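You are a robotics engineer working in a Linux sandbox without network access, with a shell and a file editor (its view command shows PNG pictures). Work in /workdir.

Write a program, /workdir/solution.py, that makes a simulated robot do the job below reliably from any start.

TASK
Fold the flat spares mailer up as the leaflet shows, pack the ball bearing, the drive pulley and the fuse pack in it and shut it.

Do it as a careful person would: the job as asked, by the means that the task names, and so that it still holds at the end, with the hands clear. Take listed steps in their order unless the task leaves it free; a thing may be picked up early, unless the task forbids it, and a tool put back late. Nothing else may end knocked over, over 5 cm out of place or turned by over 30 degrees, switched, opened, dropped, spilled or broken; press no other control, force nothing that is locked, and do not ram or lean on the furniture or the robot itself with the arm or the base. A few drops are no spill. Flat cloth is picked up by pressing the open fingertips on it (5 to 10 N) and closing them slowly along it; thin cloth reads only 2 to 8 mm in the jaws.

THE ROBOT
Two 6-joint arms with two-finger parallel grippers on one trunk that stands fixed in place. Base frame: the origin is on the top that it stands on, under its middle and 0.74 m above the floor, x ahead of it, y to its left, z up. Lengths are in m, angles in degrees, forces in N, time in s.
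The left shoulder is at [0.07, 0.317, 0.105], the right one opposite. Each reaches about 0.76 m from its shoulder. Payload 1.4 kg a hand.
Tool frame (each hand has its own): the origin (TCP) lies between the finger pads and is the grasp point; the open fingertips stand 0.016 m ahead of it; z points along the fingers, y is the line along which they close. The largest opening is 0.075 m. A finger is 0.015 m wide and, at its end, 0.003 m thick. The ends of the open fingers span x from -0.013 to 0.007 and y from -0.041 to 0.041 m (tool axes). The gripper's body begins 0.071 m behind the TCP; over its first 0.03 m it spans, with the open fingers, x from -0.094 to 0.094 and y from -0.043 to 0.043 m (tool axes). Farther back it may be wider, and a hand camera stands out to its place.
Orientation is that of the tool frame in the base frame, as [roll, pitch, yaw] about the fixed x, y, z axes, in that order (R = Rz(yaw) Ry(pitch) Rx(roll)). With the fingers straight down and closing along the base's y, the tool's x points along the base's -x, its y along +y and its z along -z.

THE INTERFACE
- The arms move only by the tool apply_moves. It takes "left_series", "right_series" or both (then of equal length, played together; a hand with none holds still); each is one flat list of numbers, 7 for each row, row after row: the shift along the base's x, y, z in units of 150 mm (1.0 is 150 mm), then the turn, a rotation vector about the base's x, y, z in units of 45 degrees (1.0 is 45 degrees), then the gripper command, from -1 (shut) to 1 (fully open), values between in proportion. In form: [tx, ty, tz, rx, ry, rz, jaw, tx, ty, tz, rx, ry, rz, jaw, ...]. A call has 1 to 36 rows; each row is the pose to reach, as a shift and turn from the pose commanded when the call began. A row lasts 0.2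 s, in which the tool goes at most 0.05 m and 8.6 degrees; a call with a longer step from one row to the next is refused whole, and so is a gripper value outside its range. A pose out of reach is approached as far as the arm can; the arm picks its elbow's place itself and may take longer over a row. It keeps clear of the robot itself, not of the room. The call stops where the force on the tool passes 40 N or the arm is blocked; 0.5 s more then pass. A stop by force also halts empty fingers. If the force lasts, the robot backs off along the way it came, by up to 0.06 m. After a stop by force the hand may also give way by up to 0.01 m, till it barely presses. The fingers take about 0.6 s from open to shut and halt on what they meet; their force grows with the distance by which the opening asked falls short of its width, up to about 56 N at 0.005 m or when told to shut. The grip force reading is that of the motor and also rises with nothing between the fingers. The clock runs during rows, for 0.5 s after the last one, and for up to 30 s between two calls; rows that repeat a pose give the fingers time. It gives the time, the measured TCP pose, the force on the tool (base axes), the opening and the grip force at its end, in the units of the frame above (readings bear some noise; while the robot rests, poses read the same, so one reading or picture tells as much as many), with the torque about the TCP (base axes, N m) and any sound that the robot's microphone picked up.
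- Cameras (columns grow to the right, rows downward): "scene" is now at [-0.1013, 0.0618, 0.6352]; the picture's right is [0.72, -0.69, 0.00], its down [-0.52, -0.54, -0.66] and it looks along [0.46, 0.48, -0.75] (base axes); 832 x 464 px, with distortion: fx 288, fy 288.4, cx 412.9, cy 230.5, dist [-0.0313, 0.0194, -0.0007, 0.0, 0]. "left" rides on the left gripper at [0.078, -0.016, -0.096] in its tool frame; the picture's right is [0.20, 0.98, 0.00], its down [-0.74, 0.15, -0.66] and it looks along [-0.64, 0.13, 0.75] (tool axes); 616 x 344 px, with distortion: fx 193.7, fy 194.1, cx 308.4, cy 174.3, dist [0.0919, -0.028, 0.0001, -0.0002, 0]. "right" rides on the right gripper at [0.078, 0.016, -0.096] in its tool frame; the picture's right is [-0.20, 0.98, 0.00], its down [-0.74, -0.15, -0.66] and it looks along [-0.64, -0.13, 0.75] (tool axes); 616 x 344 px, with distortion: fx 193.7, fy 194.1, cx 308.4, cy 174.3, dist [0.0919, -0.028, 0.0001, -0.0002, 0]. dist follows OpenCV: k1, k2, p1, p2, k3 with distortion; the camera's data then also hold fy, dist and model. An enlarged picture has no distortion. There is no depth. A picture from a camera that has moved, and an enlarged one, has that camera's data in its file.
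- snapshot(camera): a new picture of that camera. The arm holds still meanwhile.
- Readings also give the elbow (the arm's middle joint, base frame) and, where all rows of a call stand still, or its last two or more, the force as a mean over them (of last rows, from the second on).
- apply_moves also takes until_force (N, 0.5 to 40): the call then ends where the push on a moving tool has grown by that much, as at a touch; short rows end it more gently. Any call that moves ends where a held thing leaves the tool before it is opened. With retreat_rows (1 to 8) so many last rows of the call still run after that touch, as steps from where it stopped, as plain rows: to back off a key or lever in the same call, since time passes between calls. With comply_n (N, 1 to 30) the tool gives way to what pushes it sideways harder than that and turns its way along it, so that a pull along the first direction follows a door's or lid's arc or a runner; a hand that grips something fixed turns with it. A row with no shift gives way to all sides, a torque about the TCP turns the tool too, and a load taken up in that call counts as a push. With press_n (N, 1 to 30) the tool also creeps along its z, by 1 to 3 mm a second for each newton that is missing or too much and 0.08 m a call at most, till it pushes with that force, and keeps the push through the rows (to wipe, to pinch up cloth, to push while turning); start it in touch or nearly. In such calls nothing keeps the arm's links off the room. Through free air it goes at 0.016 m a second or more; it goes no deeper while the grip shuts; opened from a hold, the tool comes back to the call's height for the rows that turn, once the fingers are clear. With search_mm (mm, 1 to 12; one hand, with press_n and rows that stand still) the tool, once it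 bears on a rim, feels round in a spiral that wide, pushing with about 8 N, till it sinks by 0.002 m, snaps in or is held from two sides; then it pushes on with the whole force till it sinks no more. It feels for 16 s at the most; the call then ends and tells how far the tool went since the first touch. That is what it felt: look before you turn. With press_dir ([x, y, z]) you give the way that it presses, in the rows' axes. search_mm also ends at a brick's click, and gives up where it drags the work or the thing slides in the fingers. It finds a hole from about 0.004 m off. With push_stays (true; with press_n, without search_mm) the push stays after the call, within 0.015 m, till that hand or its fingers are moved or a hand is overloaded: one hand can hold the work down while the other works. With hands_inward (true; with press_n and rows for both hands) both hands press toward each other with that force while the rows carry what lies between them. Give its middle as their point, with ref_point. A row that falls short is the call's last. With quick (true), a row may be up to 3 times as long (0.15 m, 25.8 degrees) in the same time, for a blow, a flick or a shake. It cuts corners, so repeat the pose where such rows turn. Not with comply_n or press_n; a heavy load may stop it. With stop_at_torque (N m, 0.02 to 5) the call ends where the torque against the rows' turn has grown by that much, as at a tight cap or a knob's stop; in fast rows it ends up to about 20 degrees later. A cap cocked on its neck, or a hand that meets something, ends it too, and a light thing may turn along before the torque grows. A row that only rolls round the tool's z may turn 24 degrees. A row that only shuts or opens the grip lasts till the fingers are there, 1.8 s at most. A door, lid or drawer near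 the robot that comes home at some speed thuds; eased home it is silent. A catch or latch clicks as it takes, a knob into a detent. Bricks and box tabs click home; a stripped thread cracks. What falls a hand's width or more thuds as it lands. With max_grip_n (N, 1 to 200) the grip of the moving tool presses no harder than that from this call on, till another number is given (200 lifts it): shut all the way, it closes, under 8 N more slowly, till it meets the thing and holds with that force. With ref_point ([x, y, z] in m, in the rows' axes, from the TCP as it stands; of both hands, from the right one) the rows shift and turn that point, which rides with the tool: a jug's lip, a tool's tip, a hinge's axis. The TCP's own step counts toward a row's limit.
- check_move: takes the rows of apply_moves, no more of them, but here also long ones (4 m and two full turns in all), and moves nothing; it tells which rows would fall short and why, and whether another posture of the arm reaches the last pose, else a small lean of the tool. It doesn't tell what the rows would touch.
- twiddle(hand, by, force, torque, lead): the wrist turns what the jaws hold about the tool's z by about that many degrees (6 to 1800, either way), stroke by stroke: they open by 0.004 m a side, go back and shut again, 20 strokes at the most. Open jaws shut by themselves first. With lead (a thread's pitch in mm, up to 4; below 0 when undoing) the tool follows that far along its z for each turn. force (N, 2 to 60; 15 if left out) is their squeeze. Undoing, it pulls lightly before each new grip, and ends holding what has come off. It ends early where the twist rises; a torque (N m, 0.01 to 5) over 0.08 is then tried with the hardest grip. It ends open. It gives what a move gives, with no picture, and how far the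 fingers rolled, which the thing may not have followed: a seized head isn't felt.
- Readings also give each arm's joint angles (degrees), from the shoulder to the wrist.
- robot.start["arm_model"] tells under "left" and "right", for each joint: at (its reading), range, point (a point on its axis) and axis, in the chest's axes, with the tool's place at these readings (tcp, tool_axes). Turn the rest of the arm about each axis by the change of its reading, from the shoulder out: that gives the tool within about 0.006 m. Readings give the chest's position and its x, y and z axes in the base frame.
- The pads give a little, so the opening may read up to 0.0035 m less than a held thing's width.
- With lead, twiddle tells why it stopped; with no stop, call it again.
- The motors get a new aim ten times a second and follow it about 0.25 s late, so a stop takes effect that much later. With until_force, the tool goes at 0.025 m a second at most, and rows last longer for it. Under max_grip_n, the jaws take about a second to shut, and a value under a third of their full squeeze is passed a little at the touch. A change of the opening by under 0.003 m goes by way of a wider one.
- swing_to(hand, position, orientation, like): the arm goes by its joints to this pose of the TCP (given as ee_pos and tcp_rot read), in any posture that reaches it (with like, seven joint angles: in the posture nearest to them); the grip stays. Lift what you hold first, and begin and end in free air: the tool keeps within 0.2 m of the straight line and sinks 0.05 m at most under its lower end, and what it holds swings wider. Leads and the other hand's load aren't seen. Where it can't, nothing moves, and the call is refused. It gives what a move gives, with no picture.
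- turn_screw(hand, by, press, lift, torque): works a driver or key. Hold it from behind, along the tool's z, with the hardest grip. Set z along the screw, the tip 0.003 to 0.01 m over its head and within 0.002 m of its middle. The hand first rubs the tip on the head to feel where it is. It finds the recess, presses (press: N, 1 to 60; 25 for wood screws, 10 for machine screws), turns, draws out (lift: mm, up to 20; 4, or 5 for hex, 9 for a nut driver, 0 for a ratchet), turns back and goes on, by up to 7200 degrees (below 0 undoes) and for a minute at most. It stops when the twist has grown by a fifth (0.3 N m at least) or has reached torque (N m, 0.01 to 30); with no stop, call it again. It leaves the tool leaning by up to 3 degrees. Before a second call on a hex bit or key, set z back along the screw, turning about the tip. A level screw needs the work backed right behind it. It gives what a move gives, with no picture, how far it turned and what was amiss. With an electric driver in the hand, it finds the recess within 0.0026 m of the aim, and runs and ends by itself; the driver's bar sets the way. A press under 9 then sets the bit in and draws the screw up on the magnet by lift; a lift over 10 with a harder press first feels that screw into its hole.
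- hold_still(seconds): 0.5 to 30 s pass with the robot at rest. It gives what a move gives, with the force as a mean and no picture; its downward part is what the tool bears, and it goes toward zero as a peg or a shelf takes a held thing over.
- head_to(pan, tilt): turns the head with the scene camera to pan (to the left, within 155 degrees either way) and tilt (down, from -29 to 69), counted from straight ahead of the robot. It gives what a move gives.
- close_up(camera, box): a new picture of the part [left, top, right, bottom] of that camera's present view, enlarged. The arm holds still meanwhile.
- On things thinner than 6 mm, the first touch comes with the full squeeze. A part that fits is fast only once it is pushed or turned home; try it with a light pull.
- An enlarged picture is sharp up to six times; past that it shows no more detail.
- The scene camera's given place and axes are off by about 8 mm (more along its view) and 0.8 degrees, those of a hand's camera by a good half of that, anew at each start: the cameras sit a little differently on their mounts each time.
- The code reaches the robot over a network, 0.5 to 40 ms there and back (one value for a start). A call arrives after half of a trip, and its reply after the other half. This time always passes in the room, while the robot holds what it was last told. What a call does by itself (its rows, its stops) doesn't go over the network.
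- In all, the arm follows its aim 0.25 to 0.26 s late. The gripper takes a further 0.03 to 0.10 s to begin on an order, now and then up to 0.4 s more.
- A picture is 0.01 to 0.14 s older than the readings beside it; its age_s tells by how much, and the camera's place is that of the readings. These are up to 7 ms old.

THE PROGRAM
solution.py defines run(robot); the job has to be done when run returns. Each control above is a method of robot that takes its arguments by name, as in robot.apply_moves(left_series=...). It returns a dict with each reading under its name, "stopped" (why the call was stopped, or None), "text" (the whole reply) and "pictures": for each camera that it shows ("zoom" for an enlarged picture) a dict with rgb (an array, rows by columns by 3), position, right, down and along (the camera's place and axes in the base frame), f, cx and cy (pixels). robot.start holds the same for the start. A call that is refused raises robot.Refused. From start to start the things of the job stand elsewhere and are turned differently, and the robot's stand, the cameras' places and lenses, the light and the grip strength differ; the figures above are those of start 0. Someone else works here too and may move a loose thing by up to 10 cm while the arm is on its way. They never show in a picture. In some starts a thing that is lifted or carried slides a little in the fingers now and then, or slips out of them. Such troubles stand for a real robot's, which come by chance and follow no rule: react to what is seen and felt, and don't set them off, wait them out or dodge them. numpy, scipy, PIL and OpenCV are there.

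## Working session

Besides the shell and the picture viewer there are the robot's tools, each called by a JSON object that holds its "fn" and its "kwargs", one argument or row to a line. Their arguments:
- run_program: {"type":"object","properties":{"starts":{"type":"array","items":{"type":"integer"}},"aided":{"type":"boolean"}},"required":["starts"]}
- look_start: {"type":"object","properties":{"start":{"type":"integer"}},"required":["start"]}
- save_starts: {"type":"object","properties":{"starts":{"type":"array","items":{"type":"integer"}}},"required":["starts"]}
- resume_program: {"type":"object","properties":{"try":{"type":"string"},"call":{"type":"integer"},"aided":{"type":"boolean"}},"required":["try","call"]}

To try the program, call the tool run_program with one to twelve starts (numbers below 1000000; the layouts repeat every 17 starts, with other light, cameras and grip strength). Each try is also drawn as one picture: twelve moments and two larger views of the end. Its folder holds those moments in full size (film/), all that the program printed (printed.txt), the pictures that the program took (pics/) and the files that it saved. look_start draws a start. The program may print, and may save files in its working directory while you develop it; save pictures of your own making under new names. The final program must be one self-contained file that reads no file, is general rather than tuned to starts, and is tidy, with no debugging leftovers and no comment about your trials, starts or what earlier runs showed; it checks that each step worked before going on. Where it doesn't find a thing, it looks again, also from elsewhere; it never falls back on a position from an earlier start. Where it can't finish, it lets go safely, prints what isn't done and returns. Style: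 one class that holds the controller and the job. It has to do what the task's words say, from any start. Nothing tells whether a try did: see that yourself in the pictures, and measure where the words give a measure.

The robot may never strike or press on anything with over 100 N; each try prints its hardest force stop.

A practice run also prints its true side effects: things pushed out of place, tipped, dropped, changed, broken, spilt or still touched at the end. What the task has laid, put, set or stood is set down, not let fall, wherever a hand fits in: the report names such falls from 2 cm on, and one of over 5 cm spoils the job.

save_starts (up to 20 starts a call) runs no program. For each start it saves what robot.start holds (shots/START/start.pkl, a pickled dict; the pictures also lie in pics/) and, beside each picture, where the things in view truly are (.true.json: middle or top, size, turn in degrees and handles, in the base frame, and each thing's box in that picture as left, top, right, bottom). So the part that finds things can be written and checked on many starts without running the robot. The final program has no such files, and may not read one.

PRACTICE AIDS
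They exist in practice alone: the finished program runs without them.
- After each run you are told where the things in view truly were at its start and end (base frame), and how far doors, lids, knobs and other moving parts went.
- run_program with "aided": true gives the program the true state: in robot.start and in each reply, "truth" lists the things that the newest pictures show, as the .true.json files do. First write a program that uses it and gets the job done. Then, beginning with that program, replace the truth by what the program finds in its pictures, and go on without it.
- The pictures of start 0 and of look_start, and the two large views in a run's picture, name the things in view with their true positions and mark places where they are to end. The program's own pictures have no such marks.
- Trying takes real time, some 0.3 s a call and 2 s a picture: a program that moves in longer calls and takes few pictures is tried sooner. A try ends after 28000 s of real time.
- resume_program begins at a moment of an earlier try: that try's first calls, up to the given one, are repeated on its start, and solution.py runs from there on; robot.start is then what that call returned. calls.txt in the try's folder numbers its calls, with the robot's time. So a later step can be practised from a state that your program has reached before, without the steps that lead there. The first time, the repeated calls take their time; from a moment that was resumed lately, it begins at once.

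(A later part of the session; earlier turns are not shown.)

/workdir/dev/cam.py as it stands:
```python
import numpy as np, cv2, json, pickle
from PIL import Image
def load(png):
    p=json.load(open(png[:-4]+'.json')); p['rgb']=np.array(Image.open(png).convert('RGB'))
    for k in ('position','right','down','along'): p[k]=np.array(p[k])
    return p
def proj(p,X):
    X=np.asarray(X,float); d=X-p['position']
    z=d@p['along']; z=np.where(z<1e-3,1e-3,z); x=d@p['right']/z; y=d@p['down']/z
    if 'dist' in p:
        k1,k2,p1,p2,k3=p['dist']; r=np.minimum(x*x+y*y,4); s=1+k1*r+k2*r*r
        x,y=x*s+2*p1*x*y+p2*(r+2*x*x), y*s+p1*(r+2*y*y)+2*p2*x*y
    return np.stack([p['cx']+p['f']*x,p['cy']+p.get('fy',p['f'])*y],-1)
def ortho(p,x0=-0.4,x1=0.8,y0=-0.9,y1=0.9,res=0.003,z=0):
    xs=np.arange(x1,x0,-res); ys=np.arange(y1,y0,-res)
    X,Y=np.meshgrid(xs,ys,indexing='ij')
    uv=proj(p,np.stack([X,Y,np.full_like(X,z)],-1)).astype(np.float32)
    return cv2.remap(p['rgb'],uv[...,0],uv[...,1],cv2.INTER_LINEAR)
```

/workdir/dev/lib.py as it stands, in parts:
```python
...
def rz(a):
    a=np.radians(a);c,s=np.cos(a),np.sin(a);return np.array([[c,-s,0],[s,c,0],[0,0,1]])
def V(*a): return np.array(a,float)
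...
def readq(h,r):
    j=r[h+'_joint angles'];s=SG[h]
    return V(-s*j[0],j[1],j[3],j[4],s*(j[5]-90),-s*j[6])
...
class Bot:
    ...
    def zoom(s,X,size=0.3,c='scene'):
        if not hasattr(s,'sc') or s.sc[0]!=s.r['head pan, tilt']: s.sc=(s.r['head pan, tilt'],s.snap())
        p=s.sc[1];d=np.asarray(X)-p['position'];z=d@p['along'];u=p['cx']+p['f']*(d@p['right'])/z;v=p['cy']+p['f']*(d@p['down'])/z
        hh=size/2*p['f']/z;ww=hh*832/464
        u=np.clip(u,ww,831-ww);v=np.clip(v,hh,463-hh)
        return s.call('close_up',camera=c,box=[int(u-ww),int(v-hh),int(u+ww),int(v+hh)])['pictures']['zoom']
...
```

{"fn": "run_program", "kwargs": {
  "starts": [11,4,10],
  "aided": true
}}

```text
start 11: the program ran to its end; ended at 86 s after 96 calls; force stops 0; side effects: none; picture: runs/005_start11/film.png
truly, at the start (base frame, m): flat spares mailer middle [0.339, 0.046, 0.002], turned 49.0 degrees; ball bearing middle [0.626, 0.148, 0.009], turned -39.0 degrees; flat spares mailer inside top [0.337, 0.047, 0.003], turned 49.0 degrees; drive pulley middle [0.221, -0.181, 0.009], turned -166.0 degrees; fuse pack middle [0.43, 0.354, 0.009], turned -70.0 degrees; flat spares mailer right back ear middle [0.343, 0.194, 0.002], turned to 0.0 degrees (shut 90.0, open 0.0); flat spares mailer right lid wing middle [0.267, 0.246, 0.002], turned to 0.0 degrees (shut 90.0, open 0.0); flat spares mailer right side middle [0.414, 0.134, 0.002], turned to 0.0 degrees (shut 90.0, open 0.0); flat spares mailer left front ear middle [0.336, -0.103, 0.002], turned to -0.0 degrees (shut 90.0, open 0.0); flat spares mailer back wall middle [0.268, 0.107, 0.002], turned to -0.0 degrees (shut 90.0, open 0.0); flat spares mailer lid middle [0.201, 0.164,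 0.002], turned to -0.0 degrees (shut 90.0, open 0.0); flat spares mailer right front ear middle [0.486, 0.072, 0.002], turned to -0.0 degrees (shut 90.0, open 0.0); flat spares mailer inner wall middle [0.451, -0.05, 0.002], turned to -0.0 degrees (shut 90.0, open 0.0); flat spares mailer wall top middle [0.43, -0.032, 0.002], turned to -0.0 degrees (shut 90.0, open 0.0); flat spares mailer lid flap middle [0.137, 0.218, 0.002], turned to 0.0 degrees (shut 90.0, open 0.0); flat spares mailer front wall middle [0.409, -0.015, 0.002], turned to -0.0 degrees (shut 90.0, open 0.0)
truly, at the end (base frame, m): flat spares mailer middle [0.339, 0.046, 0.002], turned 49.0 degrees; ball bearing middle [0.626, 0.148, 0.009], turned -39.0 degrees; flat spares mailer inside top [0.337, 0.047, 0.003], turned 49.0 degrees; drive pulley middle [0.221, -0.181, 0.009], turned -166.0 degrees; fuse pack middle [0.43, 0.354, 0.009], turned -70.0 degrees; flat spares mailer left front ear middle [0.336, -0.103, 0.002], turned to -0.0 degrees (shut 90.0, open 0.0); flat spares mailer right lid wing middle [0.267, 0.246, 0.002], turned to 0.0 degrees (shut 90.0, open 0.0); flat spares mailer inner wall middle [0.451, -0.05, 0.002], turned to -0.0 degrees (shut 90.0, open 0.0); flat spares mailer wall top middle [0.43, -0.032, 0.002], turned to -0.0 degrees (shut 90.0, open 0.0); flat spares mailer right back ear middle [0.343, 0.194, 0.002], turned to 0.0 degrees (shut 90.0, open 0.0); flat spares mailer front wall middle [0.409, -0.015, 0.002], turned to -0.0 degrees (shut 90.0, open 0.0); flat spares mailer left side middle [0.263, -0.042, 0.002], turned to 0.0 degrees (shut 90.0, open 0.0); flat spares mailer lid flap middle [0.137, 0.218, 0.002], turned to 0.0 degrees (shut 90.0, open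 0.0); flat spares mailer lid middle [0.201, 0.164, 0.002], turned to -0.0 degrees (shut 90.0, open 0.0); leaflet middle [0.384, 0.742, 0.133], turned 45.0 degrees; flat spares mailer right side middle [0.414, 0.134, 0.002], turned to 0.0 degrees (shut 90.0, open 0.0)
truly, parts that move: flat spares mailer right back ear turns from 90 (shut) to 0 (open) degrees: 0 at the start, 0 to 0 on the way, 0 at the end; flat spares mailer right lid wing turns from 90 (shut) to 0 (open) degrees: 0 at the start, 0 to 0 on the way, 0 at the end; flat spares mailer right side turns from 90 (shut) to 0 (open) degrees: 0 at the start, 0 to 0 on the way, 0 at the end; flat spares mailer left front ear turns from 90 (shut) to 0 (open) degrees: -0 at the start, -0 to -0 on the way, -0 at the end; flat spares mailer back wall turns from 90 (shut) to 0 (open) degrees: -0 at the start, -0 to -0 on the way, -0 at the end; flat spares mailer lid turns from 90 (shut) to 0 (open) degrees: -0 at the start, -0 to -0 on the way, -0 at the end; flat spares mailer right front ear turns from 90 (shut) to 0 (open) degrees: -0 at the start, -0 to -0 on the way, -0 at the end; flat spares mailer inner wall turns from 90 (shut) to 0 (open) degrees: -0 at the start, -0 to -0 on the way, -0 at the end
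left 11 [ 0.16 -0.56 -1.21  0.94 -0.7   0.71]
left 14 [-0.38 -0.45  0.49  0.72  0.87 -0.8 ]
left 17 [ 0.41 -0.82 -0.96 -0.28 -0.69  1.01]
left 20 [ 0.26 -0.82  0.76  0.78  0.88 -0.71]
left 23 [-0.33  1.22 -1.07 -0.15 -0.85  0.72]
left 26 [ 0.46 -0.97  1.03  0.66 -1.05  1.23]
left 29 [ 0.47  1.06 -0.73  0.6   0.8  -0.87]
left 32 [-0.4  -0.59  0.27 -0.3  -0.8   0.82]
left 35 [ 0.5   1.46 -1.14 -0.39 -0.76  1.17]
left 38 [-0.36 -0.64  0.11  1.26 -1.13  0.91]
left 41 [-0.36  0.34 -1.11  0.78  0.83  0.75]
left 44 [ 0.66  1.75  0.2  -0.46  0.67 -0.54]
left 47 [-0.65  1.3  -0.84  0.49  1.04 -1.15]
left 50 [-0.44  1.2  -1.2   0.79 -0.    0.87]
right 54 [-0.54  1.18 -1.07  1.14 -0.6   0.49]
right 57 [-0.16 -1.35  1.4  -1.04  0.95 -0.97]
right 60 [-0.21 -1.73  2.39 -1.58  0.68  0.36]
right 63 [ 0.14  1.3  -0.6   0.6  -0.45 -0.86]
right 66 [-0.55 -1.43  1.36 -0.82 -0.5   0.64]
right 69 [-0.5   2.03 -1.62  1.42 -0.51  0.55]
right 72 [ 0.11  1.53 -0.87 -0.6  -0.69 -1.1 ]
right 75 [-0.39 -1.55  1.76 -1.13  0.89 -0.95]
right 78 [-0.53  1.39 -0.84  0.88  0.76  0.59]
right 81 [ 0.24  1.14 -0.57  0.83 -0.7   0.64]
right 84 [-0.54 -1.83  2.22 -1.31 -0.71 -0.57]
right 87 [ 0.44  1.   -0.81  0.93  0.53 -0.73]
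right 90 [-0.2  -2.04  2.98 -1.88  0.64  0.99]
right 93 [-0.72  1.37 -1.16  1.   -0.51 -0.82]
181.3429856300354

start 4: the program ran to its end; ended at 90 s after 96 calls; force stops 0; side effects: none; picture: runs/005_start4/film.png
truly, at the start (base frame, m): flat spares mailer middle [0.258, 0.089, 0.002], turned -12.0 degrees; ball bearing middle [0.223, 0.487, 0.009], turned 112.0 degrees; flat spares mailer inside top [0.258, 0.09, 0.003], turned -12.0 degrees; drive pulley middle [0.384, -0.153, 0.009], turned -179.0 degrees; fuse pack middle [0.193, 0.609, 0.009], turned 1.0 degrees; flat spares mailer right lid wing middle [0.398, 0.248, 0.002], turned to 0.0 degrees (shut 90.0, open 0.0); flat spares mailer lid flap middle [0.312, 0.348, 0.002], turned to 0.0 degrees (shut 90.0, open 0.0); flat spares mailer lid middle [0.295, 0.266, 0.002], turned to -0.0 degrees (shut 90.0, open 0.0); flat spares mailer right back ear middle [0.39, 0.156, 0.002], turned to 0.0 degrees (shut 90.0, open 0.0); flat spares mailer back wall middle [0.277, 0.18, 0.002], turned to -0.0 degrees (shut 90.0, open 0.0); flat spares mailer left lid wing middle [0.193, 0.29, 0.002], turned to 0.0 degrees (shut 90.0, open 0.0); flat spares mailer right side middle [0.371, 0.065, 0.002], turned to 0.0 degrees (shut 90.0, open 0.0); flat spares mailer left back ear middle [0.164, 0.203, 0.002], turned to 0.0 degrees (shut 90.0, open 0.0); flat spares mailer right front ear middle [0.352, -0.028, 0.002], turned to -0.0 degrees (shut 90.0, open 0.0); flat spares mailer inner wall middle [0.228, -0.056, 0.002], turned to 0.0 degrees (shut 90.0, open 0.0); flat spares mailer left side middle [0.145, 0.112, 0.002], turned to 0.0 degrees (shut 90.0, open 0.0)
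truly, at the end (base frame, m): flat spares mailer middle [0.258, 0.089, 0.002], turned -12.0 degrees; ball bearing middle [0.223, 0.487, 0.009], turned 112.0 degrees; flat spares mailer inside top [0.258, 0.09, 0.003], turned -12.0 degrees; drive pulley middle [0.384, -0.153, 0.009], turned -179.0 degrees; fuse pack middle [0.193, 0.609, 0.009], turned 1.0 degrees; flat spares mailer lid flap middle [0.312, 0.348, 0.002], turned to 0.0 degrees (shut 90.0, open 0.0); flat spares mailer lid middle [0.295, 0.266, 0.002], turned to -0.0 degrees (shut 90.0, open 0.0); flat spares mailer right lid wing middle [0.398, 0.248, 0.002], turned to 0.0 degrees (shut 90.0, open 0.0); flat spares mailer left lid wing middle [0.193, 0.29, 0.002], turned to 0.0 degrees (shut 90.0, open 0.0); flat spares mailer right front ear middle [0.352, -0.028, 0.002], turned to -0.0 degrees (shut 90.0, open 0.0); flat spares mailer back wall middle [0.277, 0.18, 0.002], turned to -0.0 degrees (shut 90.0, open 0.0); flat spares mailer inner wall middle [0.228, -0.056, 0.002], turned to 0.0 degrees (shut 90.0, open 0.0); flat spares mailer right back ear middle [0.39, 0.156, 0.002], turned to 0.0 degrees (shut 90.0, open 0.0); flat spares mailer left back ear middle [0.164, 0.203, 0.002], turned to 0.0 degrees (shut 90.0, open 0.0); flat spares mailer wall top middle [0.234, -0.03, 0.002], turned to -0.0 degrees (shut 90.0, open 0.0); flat spares mailer front wall middle [0.239, -0.003, 0.002], turned to -0.0 degrees (shut 90.0, open 0.0)
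truly, parts that move: flat spares mailer right lid wing turns from 90 (shut) to 0 (open) degrees: 0 at the start, 0 to 0 on the way, 0 at the end; flat spares mailer lid flap turns from 90 (shut) to 0 (open) degrees: 0 at the start, 0 to 0 on the way, 0 at the end; flat spares mailer lid turns from 90 (shut) to 0 (open) degrees: -0 at the start, -0 to -0 on the way, -0 at the end; flat spares mailer right back ear turns from 90 (shut) to 0 (open) degrees: 0 at the start, 0 to 0 on the way, 0 at the end; flat spares mailer back wall turns from 90 (shut) to 0 (open) degrees: -0 at the start, -0 to -0 on the way, -0 at the end; flat spares mailer left lid wing turns from 90 (shut) to 0 (open) degrees: 0 at the start, 0 to 0 on the way, 0 at the end; flat spares mailer right side turns from 90 (shut) to 0 (open) degrees: 0 at the start, 0 to 0 on the way, 0 at the end; flat spares mailer left back ear turns from 90 (shut) to 0 (open) degrees: 0 at the start, 0 to 0 on the way, 0 at the end
left 11 [ 0.13  0.64 -1.01  1.39 -0.57  0.46]
left 14 [ 0.47 -0.91  1.06  0.8   0.66 -0.56]
left 17 [-0.32  0.87 -0.69 -0.52 -0.69  0.68]
left 20 [ 0.62  0.82 -0.69  0.56  0.55 -0.46]
left 23 [-0.28 -1.32  1.47 -0.79 -0.56  0.15]
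left 26 [-0.04  1.3  -0.66  0.52 -0.81  0.84]
left 29 [-0.18  0.32 -0.49 -0.73  0.85 -0.56]
left 32 [-0.76 -1.    1.46  0.18 -0.51  0.18]
left 35 [-0.46  1.37 -1.24 -0.75 -0.7   0.45]
left 38 [ 0.36 -0.51  0.85  0.79 -0.88  0.7 ]
left 41 [-0.34 -0.67 -0.78  0.8   0.67  0.69]
left 44 [-0.83 -0.64  0.92 -0.28  0.74 -0.98]
left 47 [-0.54 -1.13  1.55  0.3   0.87 -1.02]
left 50 [-0.44  1.19 -0.73  0.58 -0.32  0.71]
right 54 [ 0.04  0.23 -1.67  1.46  0.57  0.87]
right 57 [-0.41 -1.07 -0.38  0.77 -0.01 -0.67]
right 60 [-0.32 -0.21 -0.63  0.58 -0.64  0.65]
right 63 [-0.07 -1.3   1.07 -0.87  1.03  0.62]
right 66 [ 0.22  1.77 -0.96  0.81 -0.37 -0.96]
right 69 [-0.34  1.24 -0.98  1.02 -0.58  0.63]
right 72 [-0.23 -1.17  1.27 -0.8  -0.49 -0.63]
right 75 [-0.17 -0.09 -1.54  0.51 -0.51 -0.78]
right 78 [-0.38  1.69 -0.62  0.48  0.68  0.81]
right 81 [-0.49  1.78 -1.3   0.94 -0.47  0.54]
right 84 [ 0.44  1.41 -0.7   0.51 -0.74 -0.67]
right 87 [ 0.3  -1.46  1.11 -0.56  0.4  -0.66]
right 90 [-0.33 -1.37  0.67 -0.38  0.68  0.77]
right 93 [ 0.37  1.34 -1.18  1.33 -0.43  0.74]
184.8297369480133

start 10: the program ran to its end; ended at 95 s after 96 calls; force stops 0; side effects: none; picture: runs/005_start10/film.png
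truly, at the start (base frame, m): flat spares mailer middle [0.318, 0.157, 0.002], turned 172.0 degrees; ball bearing middle [0.511, 0.312, 0.009], turned -86.0 degrees; flat spares mailer inside top [0.317, 0.155, 0.003], turned 172.0 degrees; drive pulley middle [0.076, -0.081, 0.009], turned -47.0 degrees; fuse pack middle [0.422, 0.434, 0.009], turned -170.0 degrees; flat spares mailer inner wall middle [0.339, 0.303, 0.002], turned to 0.0 degrees (shut 90.0, open 0.0); flat spares mailer wall top middle [0.335, 0.277, 0.002], turned to -0.0 degrees (shut 90.0, open 0.0); flat spares mailer left front ear middle [0.446, 0.234, 0.002], turned to -0.0 degrees (shut 90.0, open 0.0); flat spares mailer front wall middle [0.331, 0.249, 0.002], turned to -0.0 degrees (shut 90.0, open 0.0); flat spares mailer left side middle [0.432, 0.14, 0.002], turned to 0.0 degrees (shut 90.0, open 0.0); flat spares mailer right front ear middle [0.217, 0.268, 0.002], turned to -0.0 degrees (shut 90.0, open 0.0); flat spares mailer lid flap middle [0.279, -0.105, 0.002], turned to 0.0 degrees (shut 90.0, open 0.0); flat spares mailer right side middle [0.203, 0.174, 0.002], turned to 0.0 degrees (shut 90.0, open 0.0); flat spares mailer left back ear middle [0.418, 0.049, 0.002], turned to 0.0 degrees (shut 90.0, open 0.0); flat spares mailer back wall middle [0.304, 0.065, 0.002], turned to -0.0 degrees (shut 90.0, open 0.0); flat spares mailer left lid wing middle [0.395, -0.04, 0.002], turned to 0.0 degrees (shut 90.0, open 0.0)
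truly, at the end (base frame, m): flat spares mailer middle [0.318, 0.157, 0.002], turned 172.0 degrees; ball bearing middle [0.511, 0.312, 0.009], turned -86.0 degrees; flat spares mailer inside top [0.317, 0.155, 0.003], turned 172.0 degrees; drive pulley middle [0.076, -0.081, 0.009], turned -47.0 degrees; fuse pack middle [0.422, 0.434, 0.009], turned -170.0 degrees; leaflet middle [0.312, 0.608, 0.133], turned 51.0 degrees; flat spares mailer inner wall middle [0.339, 0.303, 0.002], turned to 0.0 degrees (shut 90.0, open 0.0); flat spares mailer wall top middle [0.335, 0.277, 0.002], turned to -0.0 degrees (shut 90.0, open 0.0); flat spares mailer lid flap middle [0.279, -0.105, 0.002], turned to 0.0 degrees (shut 90.0, open 0.0); flat spares mailer front wall middle [0.331, 0.249, 0.002], turned to -0.0 degrees (shut 90.0, open 0.0); flat spares mailer right front ear middle [0.217, 0.268, 0.002], turned to -0.0 degrees (shut 90.0, open 0.0); flat spares mailer left lid wing middle [0.395, -0.04, 0.002], turned to 0.0 degrees (shut 90.0, open 0.0); flat spares mailer left front ear middle [0.446, 0.234, 0.002], turned to -0.0 degrees (shut 90.0, open 0.0); flat spares mailer lid middle [0.291, -0.022, 0.002], turned to -0.0 degrees (shut 90.0, open 0.0); flat spares mailer right side middle [0.203, 0.174, 0.002], turned to 0.0 degrees (shut 90.0, open 0.0); flat spares mailer left side middle [0.432, 0.14, 0.002], turned to 0.0 degrees (shut 90.0, open 0.0)
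truly, parts that move: flat spares mailer inner wall turns from 90 (shut) to 0 (open) degrees: 0 at the start, 0 to 0 on the way, 0 at the end; flat spares mailer wall top turns from 90 (shut) to 0 (open) degrees: -0 at the start, -0 to -0 on the way, -0 at the end; flat spares mailer left front ear turns from 90 (shut) to 0 (open) degrees: -0 at the start, -0 to -0 on the way, -0 at the end; flat spares mailer front wall turns from 90 (shut) to 0 (open) degrees: -0 at the start, -0 to -0 on the way, -0 at the end; flat spares mailer left side turns from 90 (shut) to 0 (open) degrees: 0 at the start, 0 to 0 on the way, 0 at the end; flat spares mailer right front ear turns from 90 (shut) to 0 (open) degrees: -0 at the start, -0 to -0 on the way, -0 at the end; flat spares mailer lid flap turns from 90 (shut) to 0 (open) degrees: 0 at the start, 0 to 0 on the way, 0 at the end; flat spares mailer right side turns from 90 (shut) to 0 (open) degrees: 0 at the start, 0 to 0 on the way, 0 at the end
left 11 [ 0.21 -0.13 -1.33  0.77 -0.7   0.71]
left 14 [-0.16  0.64 -0.81  0.77  0.56 -0.31]
left 17 [ 0.4  -0.7   0.74 -0.35 -0.49  0.65]
left 20 [-0.67  0.87 -0.78  0.66  0.8  -0.85]
left 23 [ 0.53  0.5  -0.54 -0.83 -0.68  0.72]
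left 26 [-0.33 -0.6   1.04  1.05 -0.8   0.78]
left 29 [-0.31 -0.89  1.19  0.73  0.55 -0.42]
left 32 [ 0.26  0.69 -0.74 -0.6  -0.66  0.52]
left 35 [ 0.44 -1.05  1.48 -1.05 -0.67  0.51]
left 38 [-0.46  1.03 -0.86  0.83 -0.71  0.64]
left 41 [-0.47  1.2  -1.05  0.94  0.69  0.41]
left 44 [ 0.05 -0.8   0.79 -0.55  0.66 -0.84]
left 47 [ 0.45  0.44 -0.83  0.74  0.57 -0.44]
left 50 [ 0.33 -0.33  1.13  0.65  0.03  0.62]
right 54 [ 0.07 -0.13 -1.55  0.76 -0.59  0.7 ]
right 57 [-0.1   2.1  -1.92  1.2   0.87  0.44]
right 60 [ 0.09  1.52 -0.4  -0.07 -0.58 -0.77]
right 63 [-0.44  1.67 -1.29  1.1  -0.58 -1.11]
right 66 [ 0.26 -1.21 -0.75  0.69  0.61  0.91]
right 69 [ 0.23 -1.23  1.05 -0.54  0.67 -0.9 ]
right 72 [ 0.36 -1.16  1.28  0.48  0.58  0.59]
right 75 [-0.12 -1.5   0.01  0.27 -0.54  0.62]
right 78 [ 0.01 -1.72  1.53 -0.97 -0.51 -0.81]
right 81 [-0.15 -1.37  1.37 -1.02  0.51  0.55]
right 84 [ 0.01  1.01 -0.35  0.62  0.6   0.81]
right 87 [-0.18 -0.34 -0.86  0.47 -0.83 -0.59]
right 90 [-0.1   1.19 -0.67  0.4  -0.9   1.02]
right 93 [-0.23 -1.02  0.65 -0.41  0.64 -0.71]
193.7210168838501
```

```bash
cd /workdir; ls runs/005_start11/pics/*.png | head -16 | tr '\n' ' '; python3 - <<'E'
import sys,glob; sys.path.insert(0,'dev')
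from cam import *
from lib import *
c=V(0.339,0.046,0);yaw=49.3
fs=sorted(glob.glob('runs/005_start11/pics/*zoom.png'))[:7]
res=0.00025
xs=np.arange(-0.16,0.16,res);ys=np.arange(-0.19,0.305,res)
X,Y=np.meshgrid(xs,ys,indexing='ij');P=np.stack([X,Y,X*0+0.003],-1)@rz(yaw).T+c
out=None
for f in fs:
    p=load(f);uv=proj(p,P).astype(np.float32);o=cv2.remap(p['rgb'],uv[...,0],uv[...,1],cv2.INTER_CUBIC)
    m=(uv[...,0]>2)&(uv[...,0]<829)&(uv[...,1]>2)&(uv[...,1]<458)
    if out is None: out=o
    else: out[m]=o[m]
Image.fromarray(out).save('view/blank.png')
E
```

```text
runs/005_start11/pics/000_left.png runs/005_start11/pics/000_right.png runs/005_start11/pics/000_scene.png runs/005_start11/pics/003_scene.png runs/005_start11/pics/004_zoom.png runs/005_start11/pics/005_zoom.png runs/005_start11/pics/006_zoom.png runs/005_start11/pics/007_zoom.png runs/005_start11/pics/008_zoom.png runs/005_start11/pics/009_zoom.png runs/005_start11/pics/010_zoom.png runs/005_start11/pics/012_left.png runs/005_start11/pics/013_zoom.png runs/005_start11/pics/016_left.png runs/005_start11/pics/017_zoom.png runs/005_start11/pics/019_left.png 
```

View /workdir/view/blank.png

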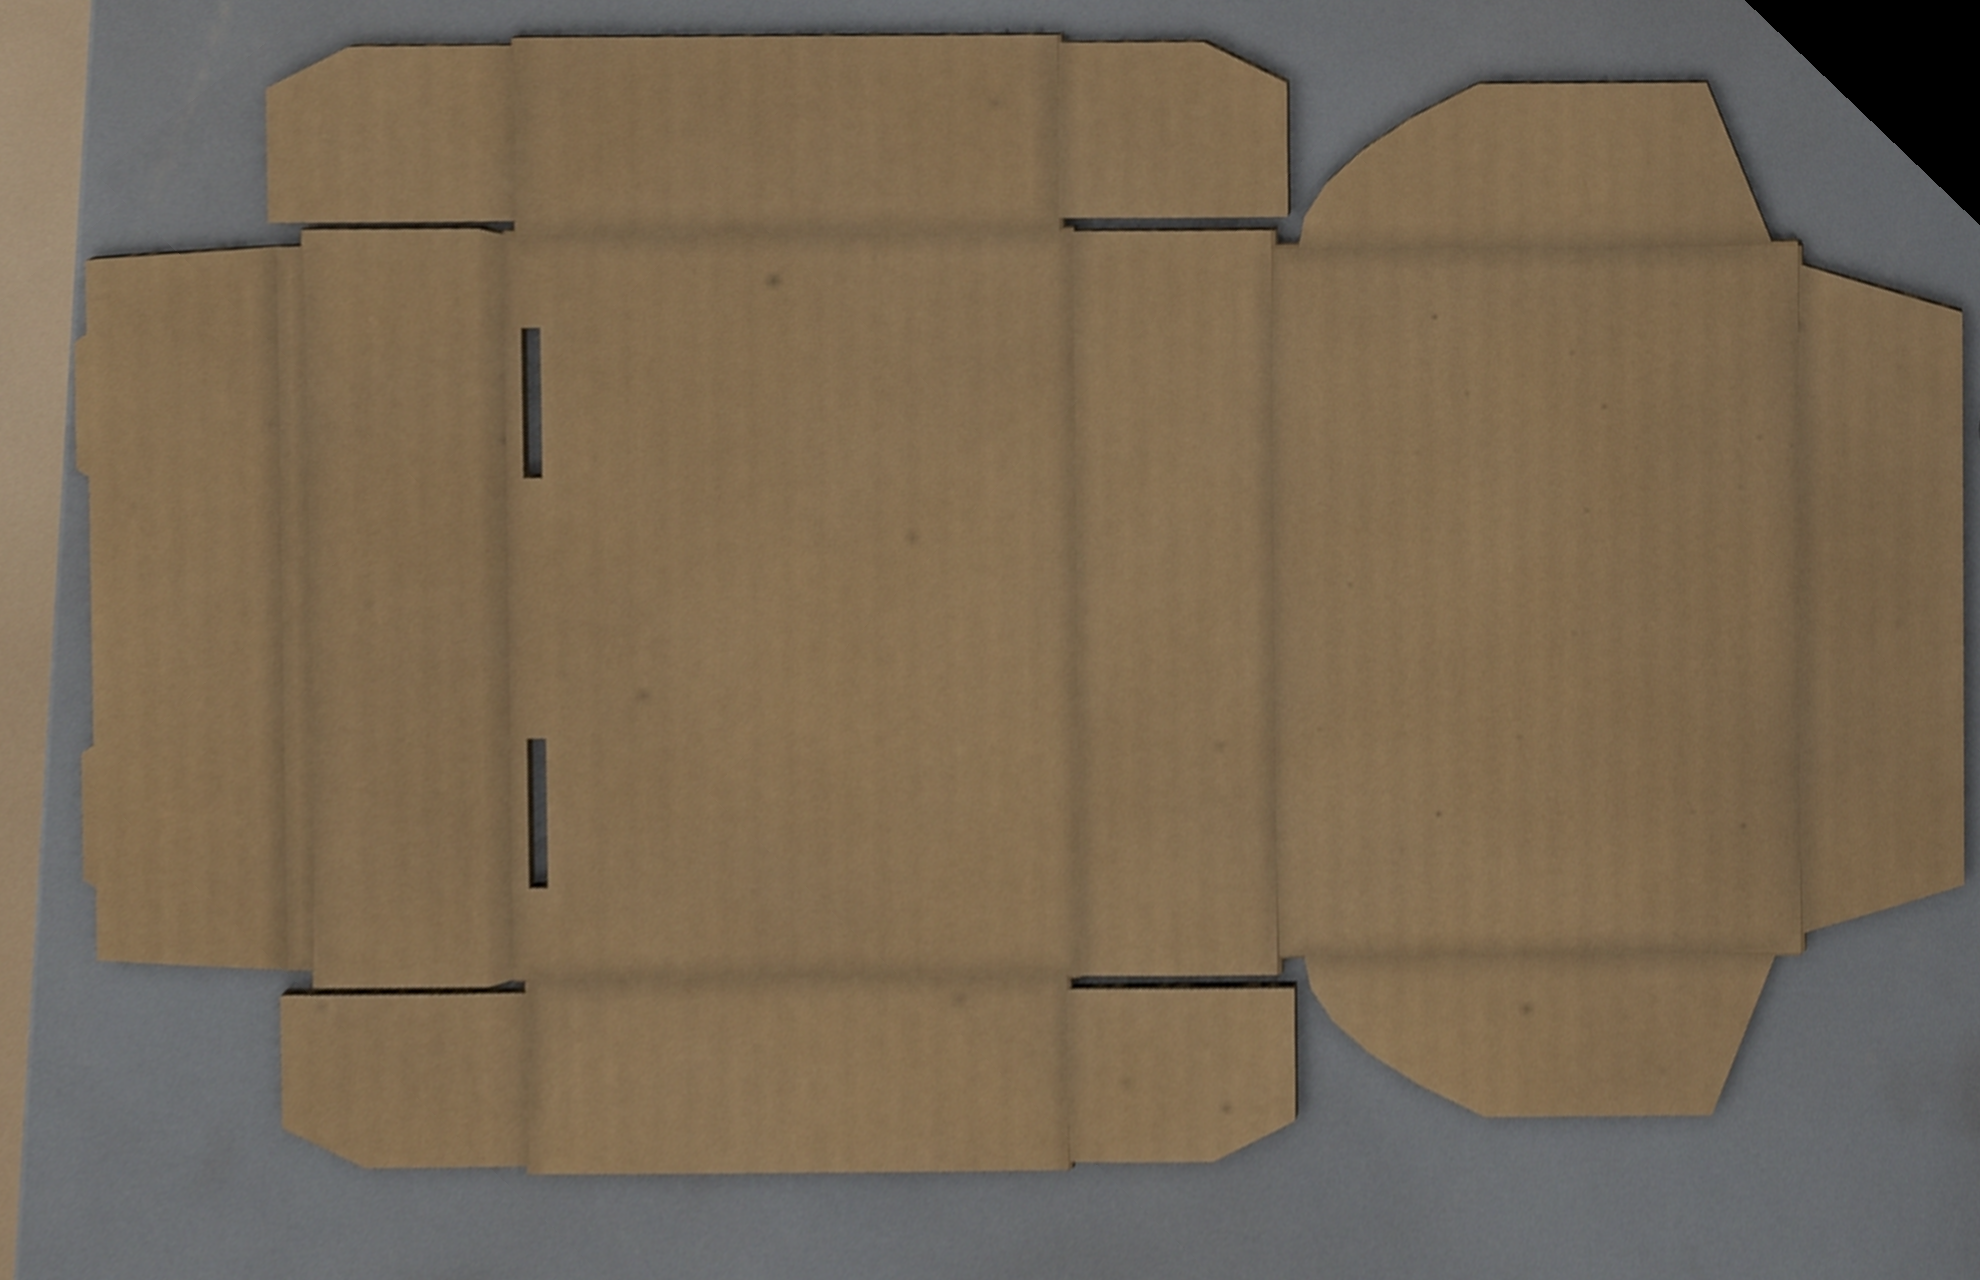

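```bash
cd /workdir && python3 - <<'E'
import sys,glob; sys.path.insert(0,'dev')
from cam import *
from lib import *
from scipy.optimize import least_squares
import collections
D=[]
for s in range(17):
    T={}
    for c in ['scene','left','right']:
        for t in json.load(open(f'/workdir/shots/{s}/pics/000_{c}.true.json'))['things']: T[t['name'].replace('flat spares mailer ','')]=t
    m=T['flat spares mailer']
    pts={('base','centre'):m['centre'][:2]}
    for n,t in T.items():
        if 'pivot' in t: pts[n,'centre']=t['centre'][:2];pts[n,'pivot']=t['pivot'][:2]
    D.append([pts,V(*m['centre'][:2],m['yaw'])])
for it in range(20):
    A=collections.defaultdict(list)
    for pts,x in D:
        for k,p in pts.items():
            q=rz(-x[2])[:2,:2]@(p-x[:2]); 
            if 'left' in k[0]: q[0]*=-1
            elif 'right' not in k[0]: q[0]=0
            A[k[0].replace('left','right'),k[1]].append(q)
    M={k:np.mean(v,0) for k,v in A.items()};o=M['base','centre'].copy();M={k:v-o for k,v in M.items()}
    for d in D:
        d[1]=least_squares(lambda x:np.concatenate([rz(x[2])[:2,:2]@(M[k[0].replace('left','right'),k[1]]*[-1 if 'left' in k[0] else 1,1])+x[:2]-p for k,p in d[0].items()]),d[1]).x
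for k in sorted(M):print(k,np.round(M[k]*1e3,1))
json.dump([d[1].tolist() for d in D],open('dev/true_poses.json','w'))
pairs={'side_f':((512,39),(527,1172)),'side_b':((1059,36),(1070,1169)),'fear_ch1':((350,46),(362,1167)),'fear_ch2':((267,88),(283,1127)),'fear_c':((269,222),(282,996)),
'bear_ch1':((1205,42),(1217,1161)),'bear_ch2':((1286,82),(1295,1121)),'bear_c':((1287,215),(1294,988)),'fwall':((302,232),(313,989)),'top':((277,247),(288,970)),'inner':((86,260),(97,960)),
'tab1':((76,342),(84,881)),'tab2':((78,470),(82,752)),'slot1':((521,329),(529,888)),'slot2':((541,478),(545,738)),'bwall':((1275,231),(1279,974)),'wing0':((1301,245),(1306,956)),'wing1':((1305,217),(1311,983)),'wing2':((1327,183),(1333,1019)),'wing3':((1480,83),(1483,1115)),'wing4':((1706,83),(1713,1115)),'wing5':((1770,241),(1774,953)),'lid':((1798,241),(1802,952)),'flap0':((1800,264),(1803,932)),'flap1':((1961,312),(1963,883))}
K=list(pairs);U=np.array([pairs[k] for k in K],float);U=np.stack([U[...,1]*.25-160,U[...,0]*.25-190],-1)
def H(h):
    Hm=np.eye(3)+np.append(h,0).reshape(3,3)*np.array([[1,1,1],[1,1,1],[1e-3,1e-3,1]]);w=np.concatenate([U,U[...,:1]*0+1],-1)@Hm.T;return w[...,:2]/w[...,2:]
m=lambda a,b:M[a,b]*1e3
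def res(h):
    w=H(h);g=lambda k:w[K.index(k),1]
    return np.concatenate([w[:,0,0]+w[:,1,0],w[:,0,1]-w[:,1,1],[g('side_f')[0]-(2*m('right side','centre')[0]-m('right side','pivot')[0]),g('flap1')[1]-(2*m('lid flap','centre')[1]-m('lid flap','pivot')[1]),g('fear_c')[1]-(2*m('right front ear','centre')[1]-m('right front ear','pivot')[1]),g('bear_c')[1]-(2*m('right back ear','centre')[1]-m('right back ear','pivot')[1]),g('tab1')[1]-(2*m('inner wall','centre')[1]-m('inner wall','pivot')[1])]])
r=least_squares(res,np.zeros(8));print(np.abs(r.fun).max(),r.fun[-5:]);w=H(r.x)
print({k:(round((a[1,0]-a[0,0])/2,1).item(),round(a[:,1].mean(),1).item()) for k,a in zip(K,w)})
E
```

```text
('back wall', 'centre') [ 0.  93.3]
('back wall', 'pivot') [ 0. 69.]
('base', 'centre') [0. 0.]
('front wall', 'centre') [  0.  -93.4]
('front wall', 'pivot') [  0.  -69.2]
('inner wall', 'centre') [   0.  -147.6]
('inner wall', 'pivot') [   0.  -123.9]
('lid', 'centre') [  0.  181.3]
('lid', 'pivot') [  0.  117.2]
('lid flap', 'centre') [  0. 265.]
('lid flap', 'pivot') [  0.  245.2]
('right back ear', 'centre') [115.4  92.6]
('right back ear', 'pivot') [116.2  65.7]
('right front ear', 'centre') [115.5 -94.9]
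('right front ear', 'pivot') [116.2 -65.7]
('right lid wing', 'centre') [105.  184.2]
('right lid wing', 'pivot') [ 87.  181.4]
('right side', 'centre') [115.5  -0. ]
('right side', 'pivot') [91.5 -0. ]
('wall top', 'centre') [   0.  -120.6]
('wall top', 'pivot') [   0.  -117.1]
0.9820664887339774 [-0.0287 -0.0559 -0.2727  0.1212  0.2074]
{'side_f': (139.7, -66.5), 'side_b': (140.6, 64.7), 'fear_ch1': (137.9, -105.5), 'fear_ch2': (127.7, -124.8), 'fear_c': (95.1, -124.7), 'bear_ch1': (139.1, 100.3), 'bear_ch2': (129.3, 119.6), 'bear_c': (96.2, 119.6), 'fwall': (93.1, -117.1), 'top': (88.9, -123.0), 'inner': (85.8, -168.3), 'tab1': (66.1, -171.1), 'tab2': (34.6, -171.1), 'slot1': (68.9, -65.2), 'slot2': (32.1, -60.9), 'bwall': (92.5, 116.3), 'wing0': (88.5, 122.8), 'wing1': (95.4, 123.9), 'wing2': (104.1, 129.3), 'wing3': (128.7, 166.3), 'wing4': (129.1, 222.3), 'wing5': (89.2, 237.7), 'lid': (89.1, 244.6), 'flap0': (83.7, 245.0), 'flap1': (71.7, 284.7)}
```

```bash
cd /workdir
cat > dev/fit.py <<'E'
from cam import *
from lib import *
from scipy.optimize import least_squares
from scipy.ndimage import map_coordinates
HALF=[(0,-168.4),(33,-168.4),(34.6,-171.2),(66,-171.2),(67.6,-168.4),(86.2,-168.4),(89.1,-124.7),(128,-124.7),(138.1,-105.5),(138.1,-66),(139.7,-66),(139.7,66),(138.1,66),(138.1,100.3),(128,119.6),(95.3,119.6),(94.5,123.9),(103,129.3),(112,140.5),(127.2,166.3),(127.2,222.3),(87.8,237.7),(87.5,245.2),(82.4,245.2),(70.5,285),(0,285)]
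OUT=np.array(HALF+[(-x,y) for x,y in HALF[::-1]][1:-1])/1e3
def samples(step=0.005):
    P=[];N=[]
    for a,b in zip(OUT,np.roll(OUT,-1,0)):
        L=np.linalg.norm(b-a);n=int(L/step)
        if n<2: continue
        t=(b-a)/L
        for i in range(n): P.append([*(a+(b-a)*(i+.5)/n),0.0032]);N.append([t[1],-t[0],0])
    return np.array(P),np.array(N)
def card(rgb):
    f=rgb.astype(np.float32);return f[...,0]-f[...,2]
def fit(p,c,yaw,about,ranges=(30,20,12,6,4,3)):
    P,N=samples();P=P@rz(yaw).T+c;N=N@rz(yaw).T;Tn=np.cross([0,0,1],N);S=cv2.GaussianBlur(card(p['rgb']),(0,0),0.8);G=p['rgb'].mean(-1);x=np.zeros(6)
    f=lambda x,P:proj(p,(P-about-x[:3])@Ro.from_rotvec(x[3:]).as_matrix()+about)
    for rg in ranges:
        u=f(x,P);t=f(x,P+1e-3*Tn)-u;n=np.stack([t[:,1],-t[:,0]],-1);n/=np.linalg.norm(n,axis=1)[:,None]+1e-9;n*=np.sign(((f(x,P+1e-3*N)-u)*n).sum(1))[:,None]
        s=np.arange(-rg-2,rg+2.01,.25);q=u[:,None]+s[None,:,None]*n[:,None];v=map_coordinates(S,[q[...,1],q[...,0]],order=1,mode='nearest')
        g=v[:,:-8]-v[:,8:];k=g.argmax(1);d=s[4:-4][k];e=u+d[:,None]*n
        gi,go=[map_coordinates(G,(e+a*n).T[::-1],order=1) for a in(-4,5)]
        ok=(g.max(1)>14)&(u[:,0]>3)&(u[:,1]>3)&(u[:,0]<S.shape[1]-4)&(u[:,1]<S.shape[0]-4)&(go>0.6*gi)&((P-p['position'])@p['along']>0.02)
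        r=least_squares(lambda x:np.append(((f(x,P[ok])-e[ok])*n[ok]).sum(1),x/V(.02,.02,.02,.1,.1,.1)),x,loss='cauchy',f_scale=rg/6,x_scale=0.01);x=r.x
    return x,ok.sum(),np.median(np.abs(r.fun)),f(x,P)
E
python3 - <<'E'
import sys,glob; sys.path.insert(0,'dev')
from fit import *
TP=json.load(open('dev/true_poses.json'))
np.set_printoptions(precision=1)
ims=[]
for s in (11,4):
    c=V(*TP[s][:2],0);yaw=TP[s][2]
    L=[json.loads(l) for l in open(f'runs/005_start{s}/cmd.jsonl')]
    p=load(sorted(glob.glob(f'runs/005_start{s}/pics/*zoom.png'))[0]);x,n,e,u=fit(p,c,yaw,p['position']);print('scene',x[:3]*1e3,np.degrees(x[3:]),n,e)
    for h,n0 in (('left',11),('right',54)):
        for i,f in enumerate(sorted(glob.glob(f'runs/005_start{s}/pics/*{h}.png'))[1:]):
            p=load(f);r=[l for l in L if l['n']==n0+3*i][0]['r'];tcp=V(*r[h+'_ee_pos']);R=Ro.from_euler('xyz',r[h+'_tcp_rot'],degrees=True).as_matrix();q=readq(h,r)
            x,n,e,u=fit(p,c,yaw,tcp);A=rz(-q[0])
            print(s,h,np.round(q),'d',A@x[:3]*1e3,'rot arm',A@np.degrees(x[3:]),'tool',R.T@np.degrees(x[3:]),n,round(e,2))
            if s==11 and i<3:
                im=p['rgb'].copy()
                for a in u:
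                    if abs(a).max()<2000: cv2.circle(im,tuple(np.round(a).astype(int).tolist()),1,(255,0,0),-1)
                ims.append(im)
Image.fromarray(np.vstack([np.hstack(ims[:3]),np.hstack(ims[3:])])).save('view/a.png')
E
```

```text
scene [ 19.4 -12.1 -20.5] [ 1.3 -0.3  0.1] 251 0.22369294366758813
11 left [-39.   2. 114.  53.   5. -46.] d [2.6 3.9 0.5] rot arm [ 0.6 -0.4  3.2] tool [-0.8 -0.9 -3. ] 106 0.25
11 left [-29.  16.  95.  49. -16.  43.] d [ 0.2 -0.6  3.1] rot arm [-0.  -0.4  3.2] tool [-1.6 -0.2 -2.8] 104 0.24
11 left [-48.  16.  96.  61.  -1. -11.] d [ 6.3  2.  -1.8] rot arm [ 1.4 -0.2  3.4] tool [-1.7 -0.6 -3.2] 106 0.22
11 left [-56.  18.  91.  56.  -3.  99.] d [ 0.7 -2.1 -2.4] rot arm [-0.7 -0.6  3. ] tool [-0.8  0.3 -3. ] 97 0.24
11 left [-31.  12. 101.  62.  -2.  96.] d [ 1.  -5.   0.2] rot arm [-0.3 -1.1  2.8] tool [-1.2  0.1 -2.8] 158 0.24
11 left [-49.  29.  77.  56.  10.  48.] d [1.2 2.  0. ] rot arm [-0.7 -1.2  2.3] tool [-0.6 -0.5 -2.5] 84 0.24
11 left [-59.  10. 106.  46. -12.  94.] d [ 1.3 -0.9 -2.2] rot arm [-1.2 -0.1  2.8] tool [-0.7 -0.2 -2.9] 86 0.24
11 left [-44.  24.  79.  59.   1.  41.] d [ 1.6 -2.   1.3] rot arm [-0.1 -1.   2.7] tool [-1.2 -0.2 -2.6] 96 0.22
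11 left [-62.  16.  92.  65.   2.  28.] d [5.1 3.7 0.4] rot arm [-0.1 -0.4  3. ] tool [-0.3 -0.1 -3. ] 116 0.24
11 left [-54.  26.  77.  51.  14. -32.] d [-1.4  1.2  0.6] rot arm [-0.2 -0.8  2.5] tool [-0.6 -0.6 -2.4] 88 0.25
11 left [-47.  26.  81.  44.   9. -53.] d [-2.9  3.8  0.8] rot arm [-0.4 -0.1  2.8] tool [-0.8 -0.6 -2.7] 71 0.18
11 left [-50.  24.  81.  72.   4. -38.] d [ 4.1  4.5 -4.1] rot arm [ 1.7 -0.1  3.3] tool [-1.5 -1.1 -3.2] 116 0.24
11 left [-29.  10. 105.  47. -13. 110.] d [-0.9 -3.9  0.6] rot arm [-1.  -0.3  2.7] tool [-0.9  0.3 -2.7] 155 0.24
11 left [-18.  -3. 117.  44. -13. -23.] d [4.1 0.6 6.1] rot arm [-0.1  1.6  3.5] tool [-1.5  0.2 -3.6] 108 0.24
11 right [ 56.   8. 108.  44.   6. -28.] d [-4.  -5.9 -2. ] rot arm [-2.4 -0.4  2. ] tool [ 1.4  0.6 -2.8] 182 0.23
11 right [43. 38. 64. 54. -2. -2.] d [-4.2 -0.7 -3.5] rot arm [-1.9 -0.6  3. ] tool [ 0.5 -0.7 -3.5] 99 0.24
11 right [ 61.  42.  51.  70.  -3. -11.] d [-4.9 -3.4 -1.9] rot arm [-1.7  0.1  2.9] tool [ 0.8  0.1 -3.3] 125 0.24
11 right [40. 19. 96. 56. -3. 26.] d [-5.7  1.9 -1.4] rot arm [-2.1 -0.5  2.7] tool [ 1.2 -1.3 -2.9] 105 0.22
11 right [ 55.  51.  47.  74.  -1. -60.] d [ 0.5 -8.5  0.3] rot arm [-1.4  0.3  2.7] tool [ 0.3  1.  -2.8] 128 0.23
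11 right [ 61.  28.  85.  52.   5. -80.] d [  0.6 -10.1  -0.3] rot arm [-2.   0.3  2.2] tool [-0.3  1.4 -2.7] 128 0.23
11 right [40. 20. 98. 52.  7. 49.] d [-5.5  2.3 -2.2] rot arm [-2.2 -1.1  2.7] tool [ 0.6 -1.7 -3.2] 109 0.23
11 right [51. 32. 72. 61. -2. 89.] d [-1.9  4.2  0.1] rot arm [-2.2 -0.   2.4] tool [-0.1 -1.5 -2.9] 123 0.23
11 right [69. 17. 92. 51. -5. -7.] d [-5.3 -5.2 -2.4] rot arm [-2.1  0.4  2.5] tool [ 1.1  0.3 -3.1] 169 0.23
11 right [ 56.  14. 112.  22.  -4. -34.] d [-3.3 -4.5 -2.2] rot arm [-2.6  0.3  2.4] tool [ 0.7  0.6 -3.4] 138 0.23
11 right [58. 29. 83. 54. -2. -0.] d [-3.1 -5.9 -1.1] rot arm [-2.1  0.1  2.6] tool [ 1.4  0.  -3. ] 110 0.23
11 right [ 42.   4. 111.  39.  -3.  25.] d [-6.3  2.5 -3. ] rot arm [-2.6 -0.4  2.3] tool [ 0.9 -1.1 -3.2] 127 0.24
11 right [ 61.  46.  49.  58.  -9. -24.] d [-4.5 -5.8 -2.2] rot arm [-2.1  0.7  2.3] tool [ 0.7  0.5 -3.1] 96 0.24
11 right [63. 15. 97. 53.  7. -5.] d [-4.9 -4.8 -3.4] rot arm [-2.4 -0.5  2.2] tool [ 1.8 -0.  -2.8] 186 0.25
scene [ 2.2  3.7 -8.8] [ 0.3 -0.7 -0.1] 263 0.24398800078835975
4 left [-26.  -4. 122.  54.   5. -46.] d [-0.3 12.5 -5.1] rot arm [ 1.   4.1 -0.7] tool [-3.5  2.2  1.2] 118 0.24
4 left [-39.   8. 105.  47. -16.  44.] d [-3.5 11.8 -5.3] rot arm [ 2.2  4.  -0.1] tool [ 1.4  4.4 -0.4] 102 0.24
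4 left [-38.  -3. 120.  59.  -1. -10.] d [-0.  12.2 -4.9] rot arm [ 1.4  3.8 -1.3] tool [-2.   3.5  1.3] 114 0.24
4 left [-71. -16. 126.  55.  -2.  96.] d [-15.3  11.8 -13.4] rot arm [2.  3.9 0.2] tool [4.1 1.6 0.2] 100 0.21
4 left [-38.  14.  98.  63.  -2.  96.] d [-1.6  4.4 -7.7] rot arm [ 1.4  4.7 -1.1] tool [4.9 0.7 1.1] 122 0.24
4 left [-68.   7. 108.  48.  10.  45.] d [-8.6 15.1 -8.4] rot arm [ 1.7  4.9 -0.7] tool [2.2 4.2 2.1] 92 0.2
4 left [-66. -35. 140.  54. -11.  93.] d [-12.5   9.5 -15.8] rot arm [1.6 3.5 0. ] tool [ 3.6  1.3 -0.1] 100 0.22
4 left [-58.   4. 105.  54.   2.  40.] d [-6.  12.5 -6.7] rot arm [ 1.6  4.4 -1. ] tool [1.8 4.1 1.5] 104 0.24
4 left [-54. -15. 123.  66.   3.  24.] d [-2.1 11.  -6.3] rot arm [ 2.   3.9 -1.1] tool [-0.2  4.2  1.5] 147 0.24
4 left [-73. -11. 120.  46.  15. -34.] d [ -8.7  20.6 -13.5] rot arm [ 2.4  4.7 -0.4] tool [-4.   2.4  2.5] 126 0.24
4 left [-65.  -9. 122.  39.   8. -52.] d [ -5.6  22.  -16.5] rot arm [ 2.7  4.5 -0.3] tool [-4.7  0.8  2.2] 109 0.22
4 left [-47.  -9. 117.  68.   4. -36.] d [-4.1 16.5 -5.5] rot arm [ 1.8  3.8 -1.1] tool [-3.6  2.   1.4] 186 0.25
4 left [-41.   2. 113.  46. -14. 110.] d [ -6.2   7.2 -10.2] rot arm [ 2.   4.2 -0.7] tool [4.7 0.1 0.2] 100 0.15
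4 left [-18.   1. 114.  43. -13. -24.] d [ 2.3  6.3 -9.4] rot arm [ 1.6  3.7 -0.6] tool [-2.7  3.   0.3] 99 0.22
4 right [51. 24. 77. 67. -6. -3.] d [13.2 -0.1 -3.1] rot arm [-0.8 -0.8  1.6] tool [ 0.5 -1.  -1.7] 129 0.23
4 right [53. 28. 77. 67. -6. 24.] d [11.1 -7.7 -4.4] rot arm [-1.2 -0.9  1.4] tool [ 0.5 -1.4 -1.5] 118 0.25
4 right [ 76.  28.  81.  50.   6. -28.] d [10.2  2.2 -2.8] rot arm [-1.2 -0.7  1. ] tool [ 0.9 -0.1 -1.5] 129 0.24
4 right [ 59.  42.  52.  67.  -5. -37.] d [10.2  6.2 -1.9] rot arm [-0.8 -0.6  1.4] tool [ 0.7 -0.4 -1.6] 118 0.23
4 right [42. 34. 75. 65. -5. 76.] d [ 1.1 -8.  -3.8] rot arm [-1.1 -0.8  2. ] tool [-0.8 -1.1 -2. ] 68 0.18
4 right [ 54.  15. 100.  43.  -4.  -0.] d [12.5 -2.6 -0.6] rot arm [-1.4 -0.6  1.2] tool [ 0.9 -0.7 -1.6] 154 0.25
4 right [73. 18. 95. 56. -3. 26.] d [11.4 -6.1 -4.9] rot arm [-1.8 -0.5  1.3] tool [ 1.1 -1.1 -1.6] 157 0.25
4 right [46. 55. 29. 76.  9. 49.] d [ 7.2 -9.9 -5.4] rot arm [-1.2 -0.8  1.3] tool [ 0.1 -0.9 -1.7] 91 0.25
4 right [ 62.  41.  67.  66.  -0. -59.] d [ 7.6  7.1 -5.5] rot arm [-0.4 -0.5  1.2] tool [ 0.6  0.  -1.3] 110 0.24
4 right [ 67.  37.  70.  56.   5. -80.] d [ 5.   9.3 -4.7] rot arm [-0.9 -0.3  1.1] tool [ 0.3  0.6 -1.4] 113 0.22
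4 right [65. 26. 88. 56.  7. 50.] d [ 7.2 -6.8 -8.4] rot arm [-1.8 -0.6  1.5] tool [ 0.7 -1.4 -1.9] 184 0.28
4 right [57. 34. 70. 62. -2. 89.] d [-2.3 -8.6 -6.6] rot arm [-1.4 -0.5  1.9] tool [-0.5 -0.9 -2.2] 97 0.24
4 right [76. 52. 33. 72. -4. -8.] d [11.4 -1.2 -2.5] rot arm [-1.1 -0.1  1.2] tool [ 0.5 -0.2 -1.5] 121 0.19
4 right [ 72.  17. 108.  23.  -3. -34.] d [ 8.9  5.2 -0.3] rot arm [-1.3 -0.3  1.5] tool [ 0.5 -0.1 -2. ] 132 0.24
```

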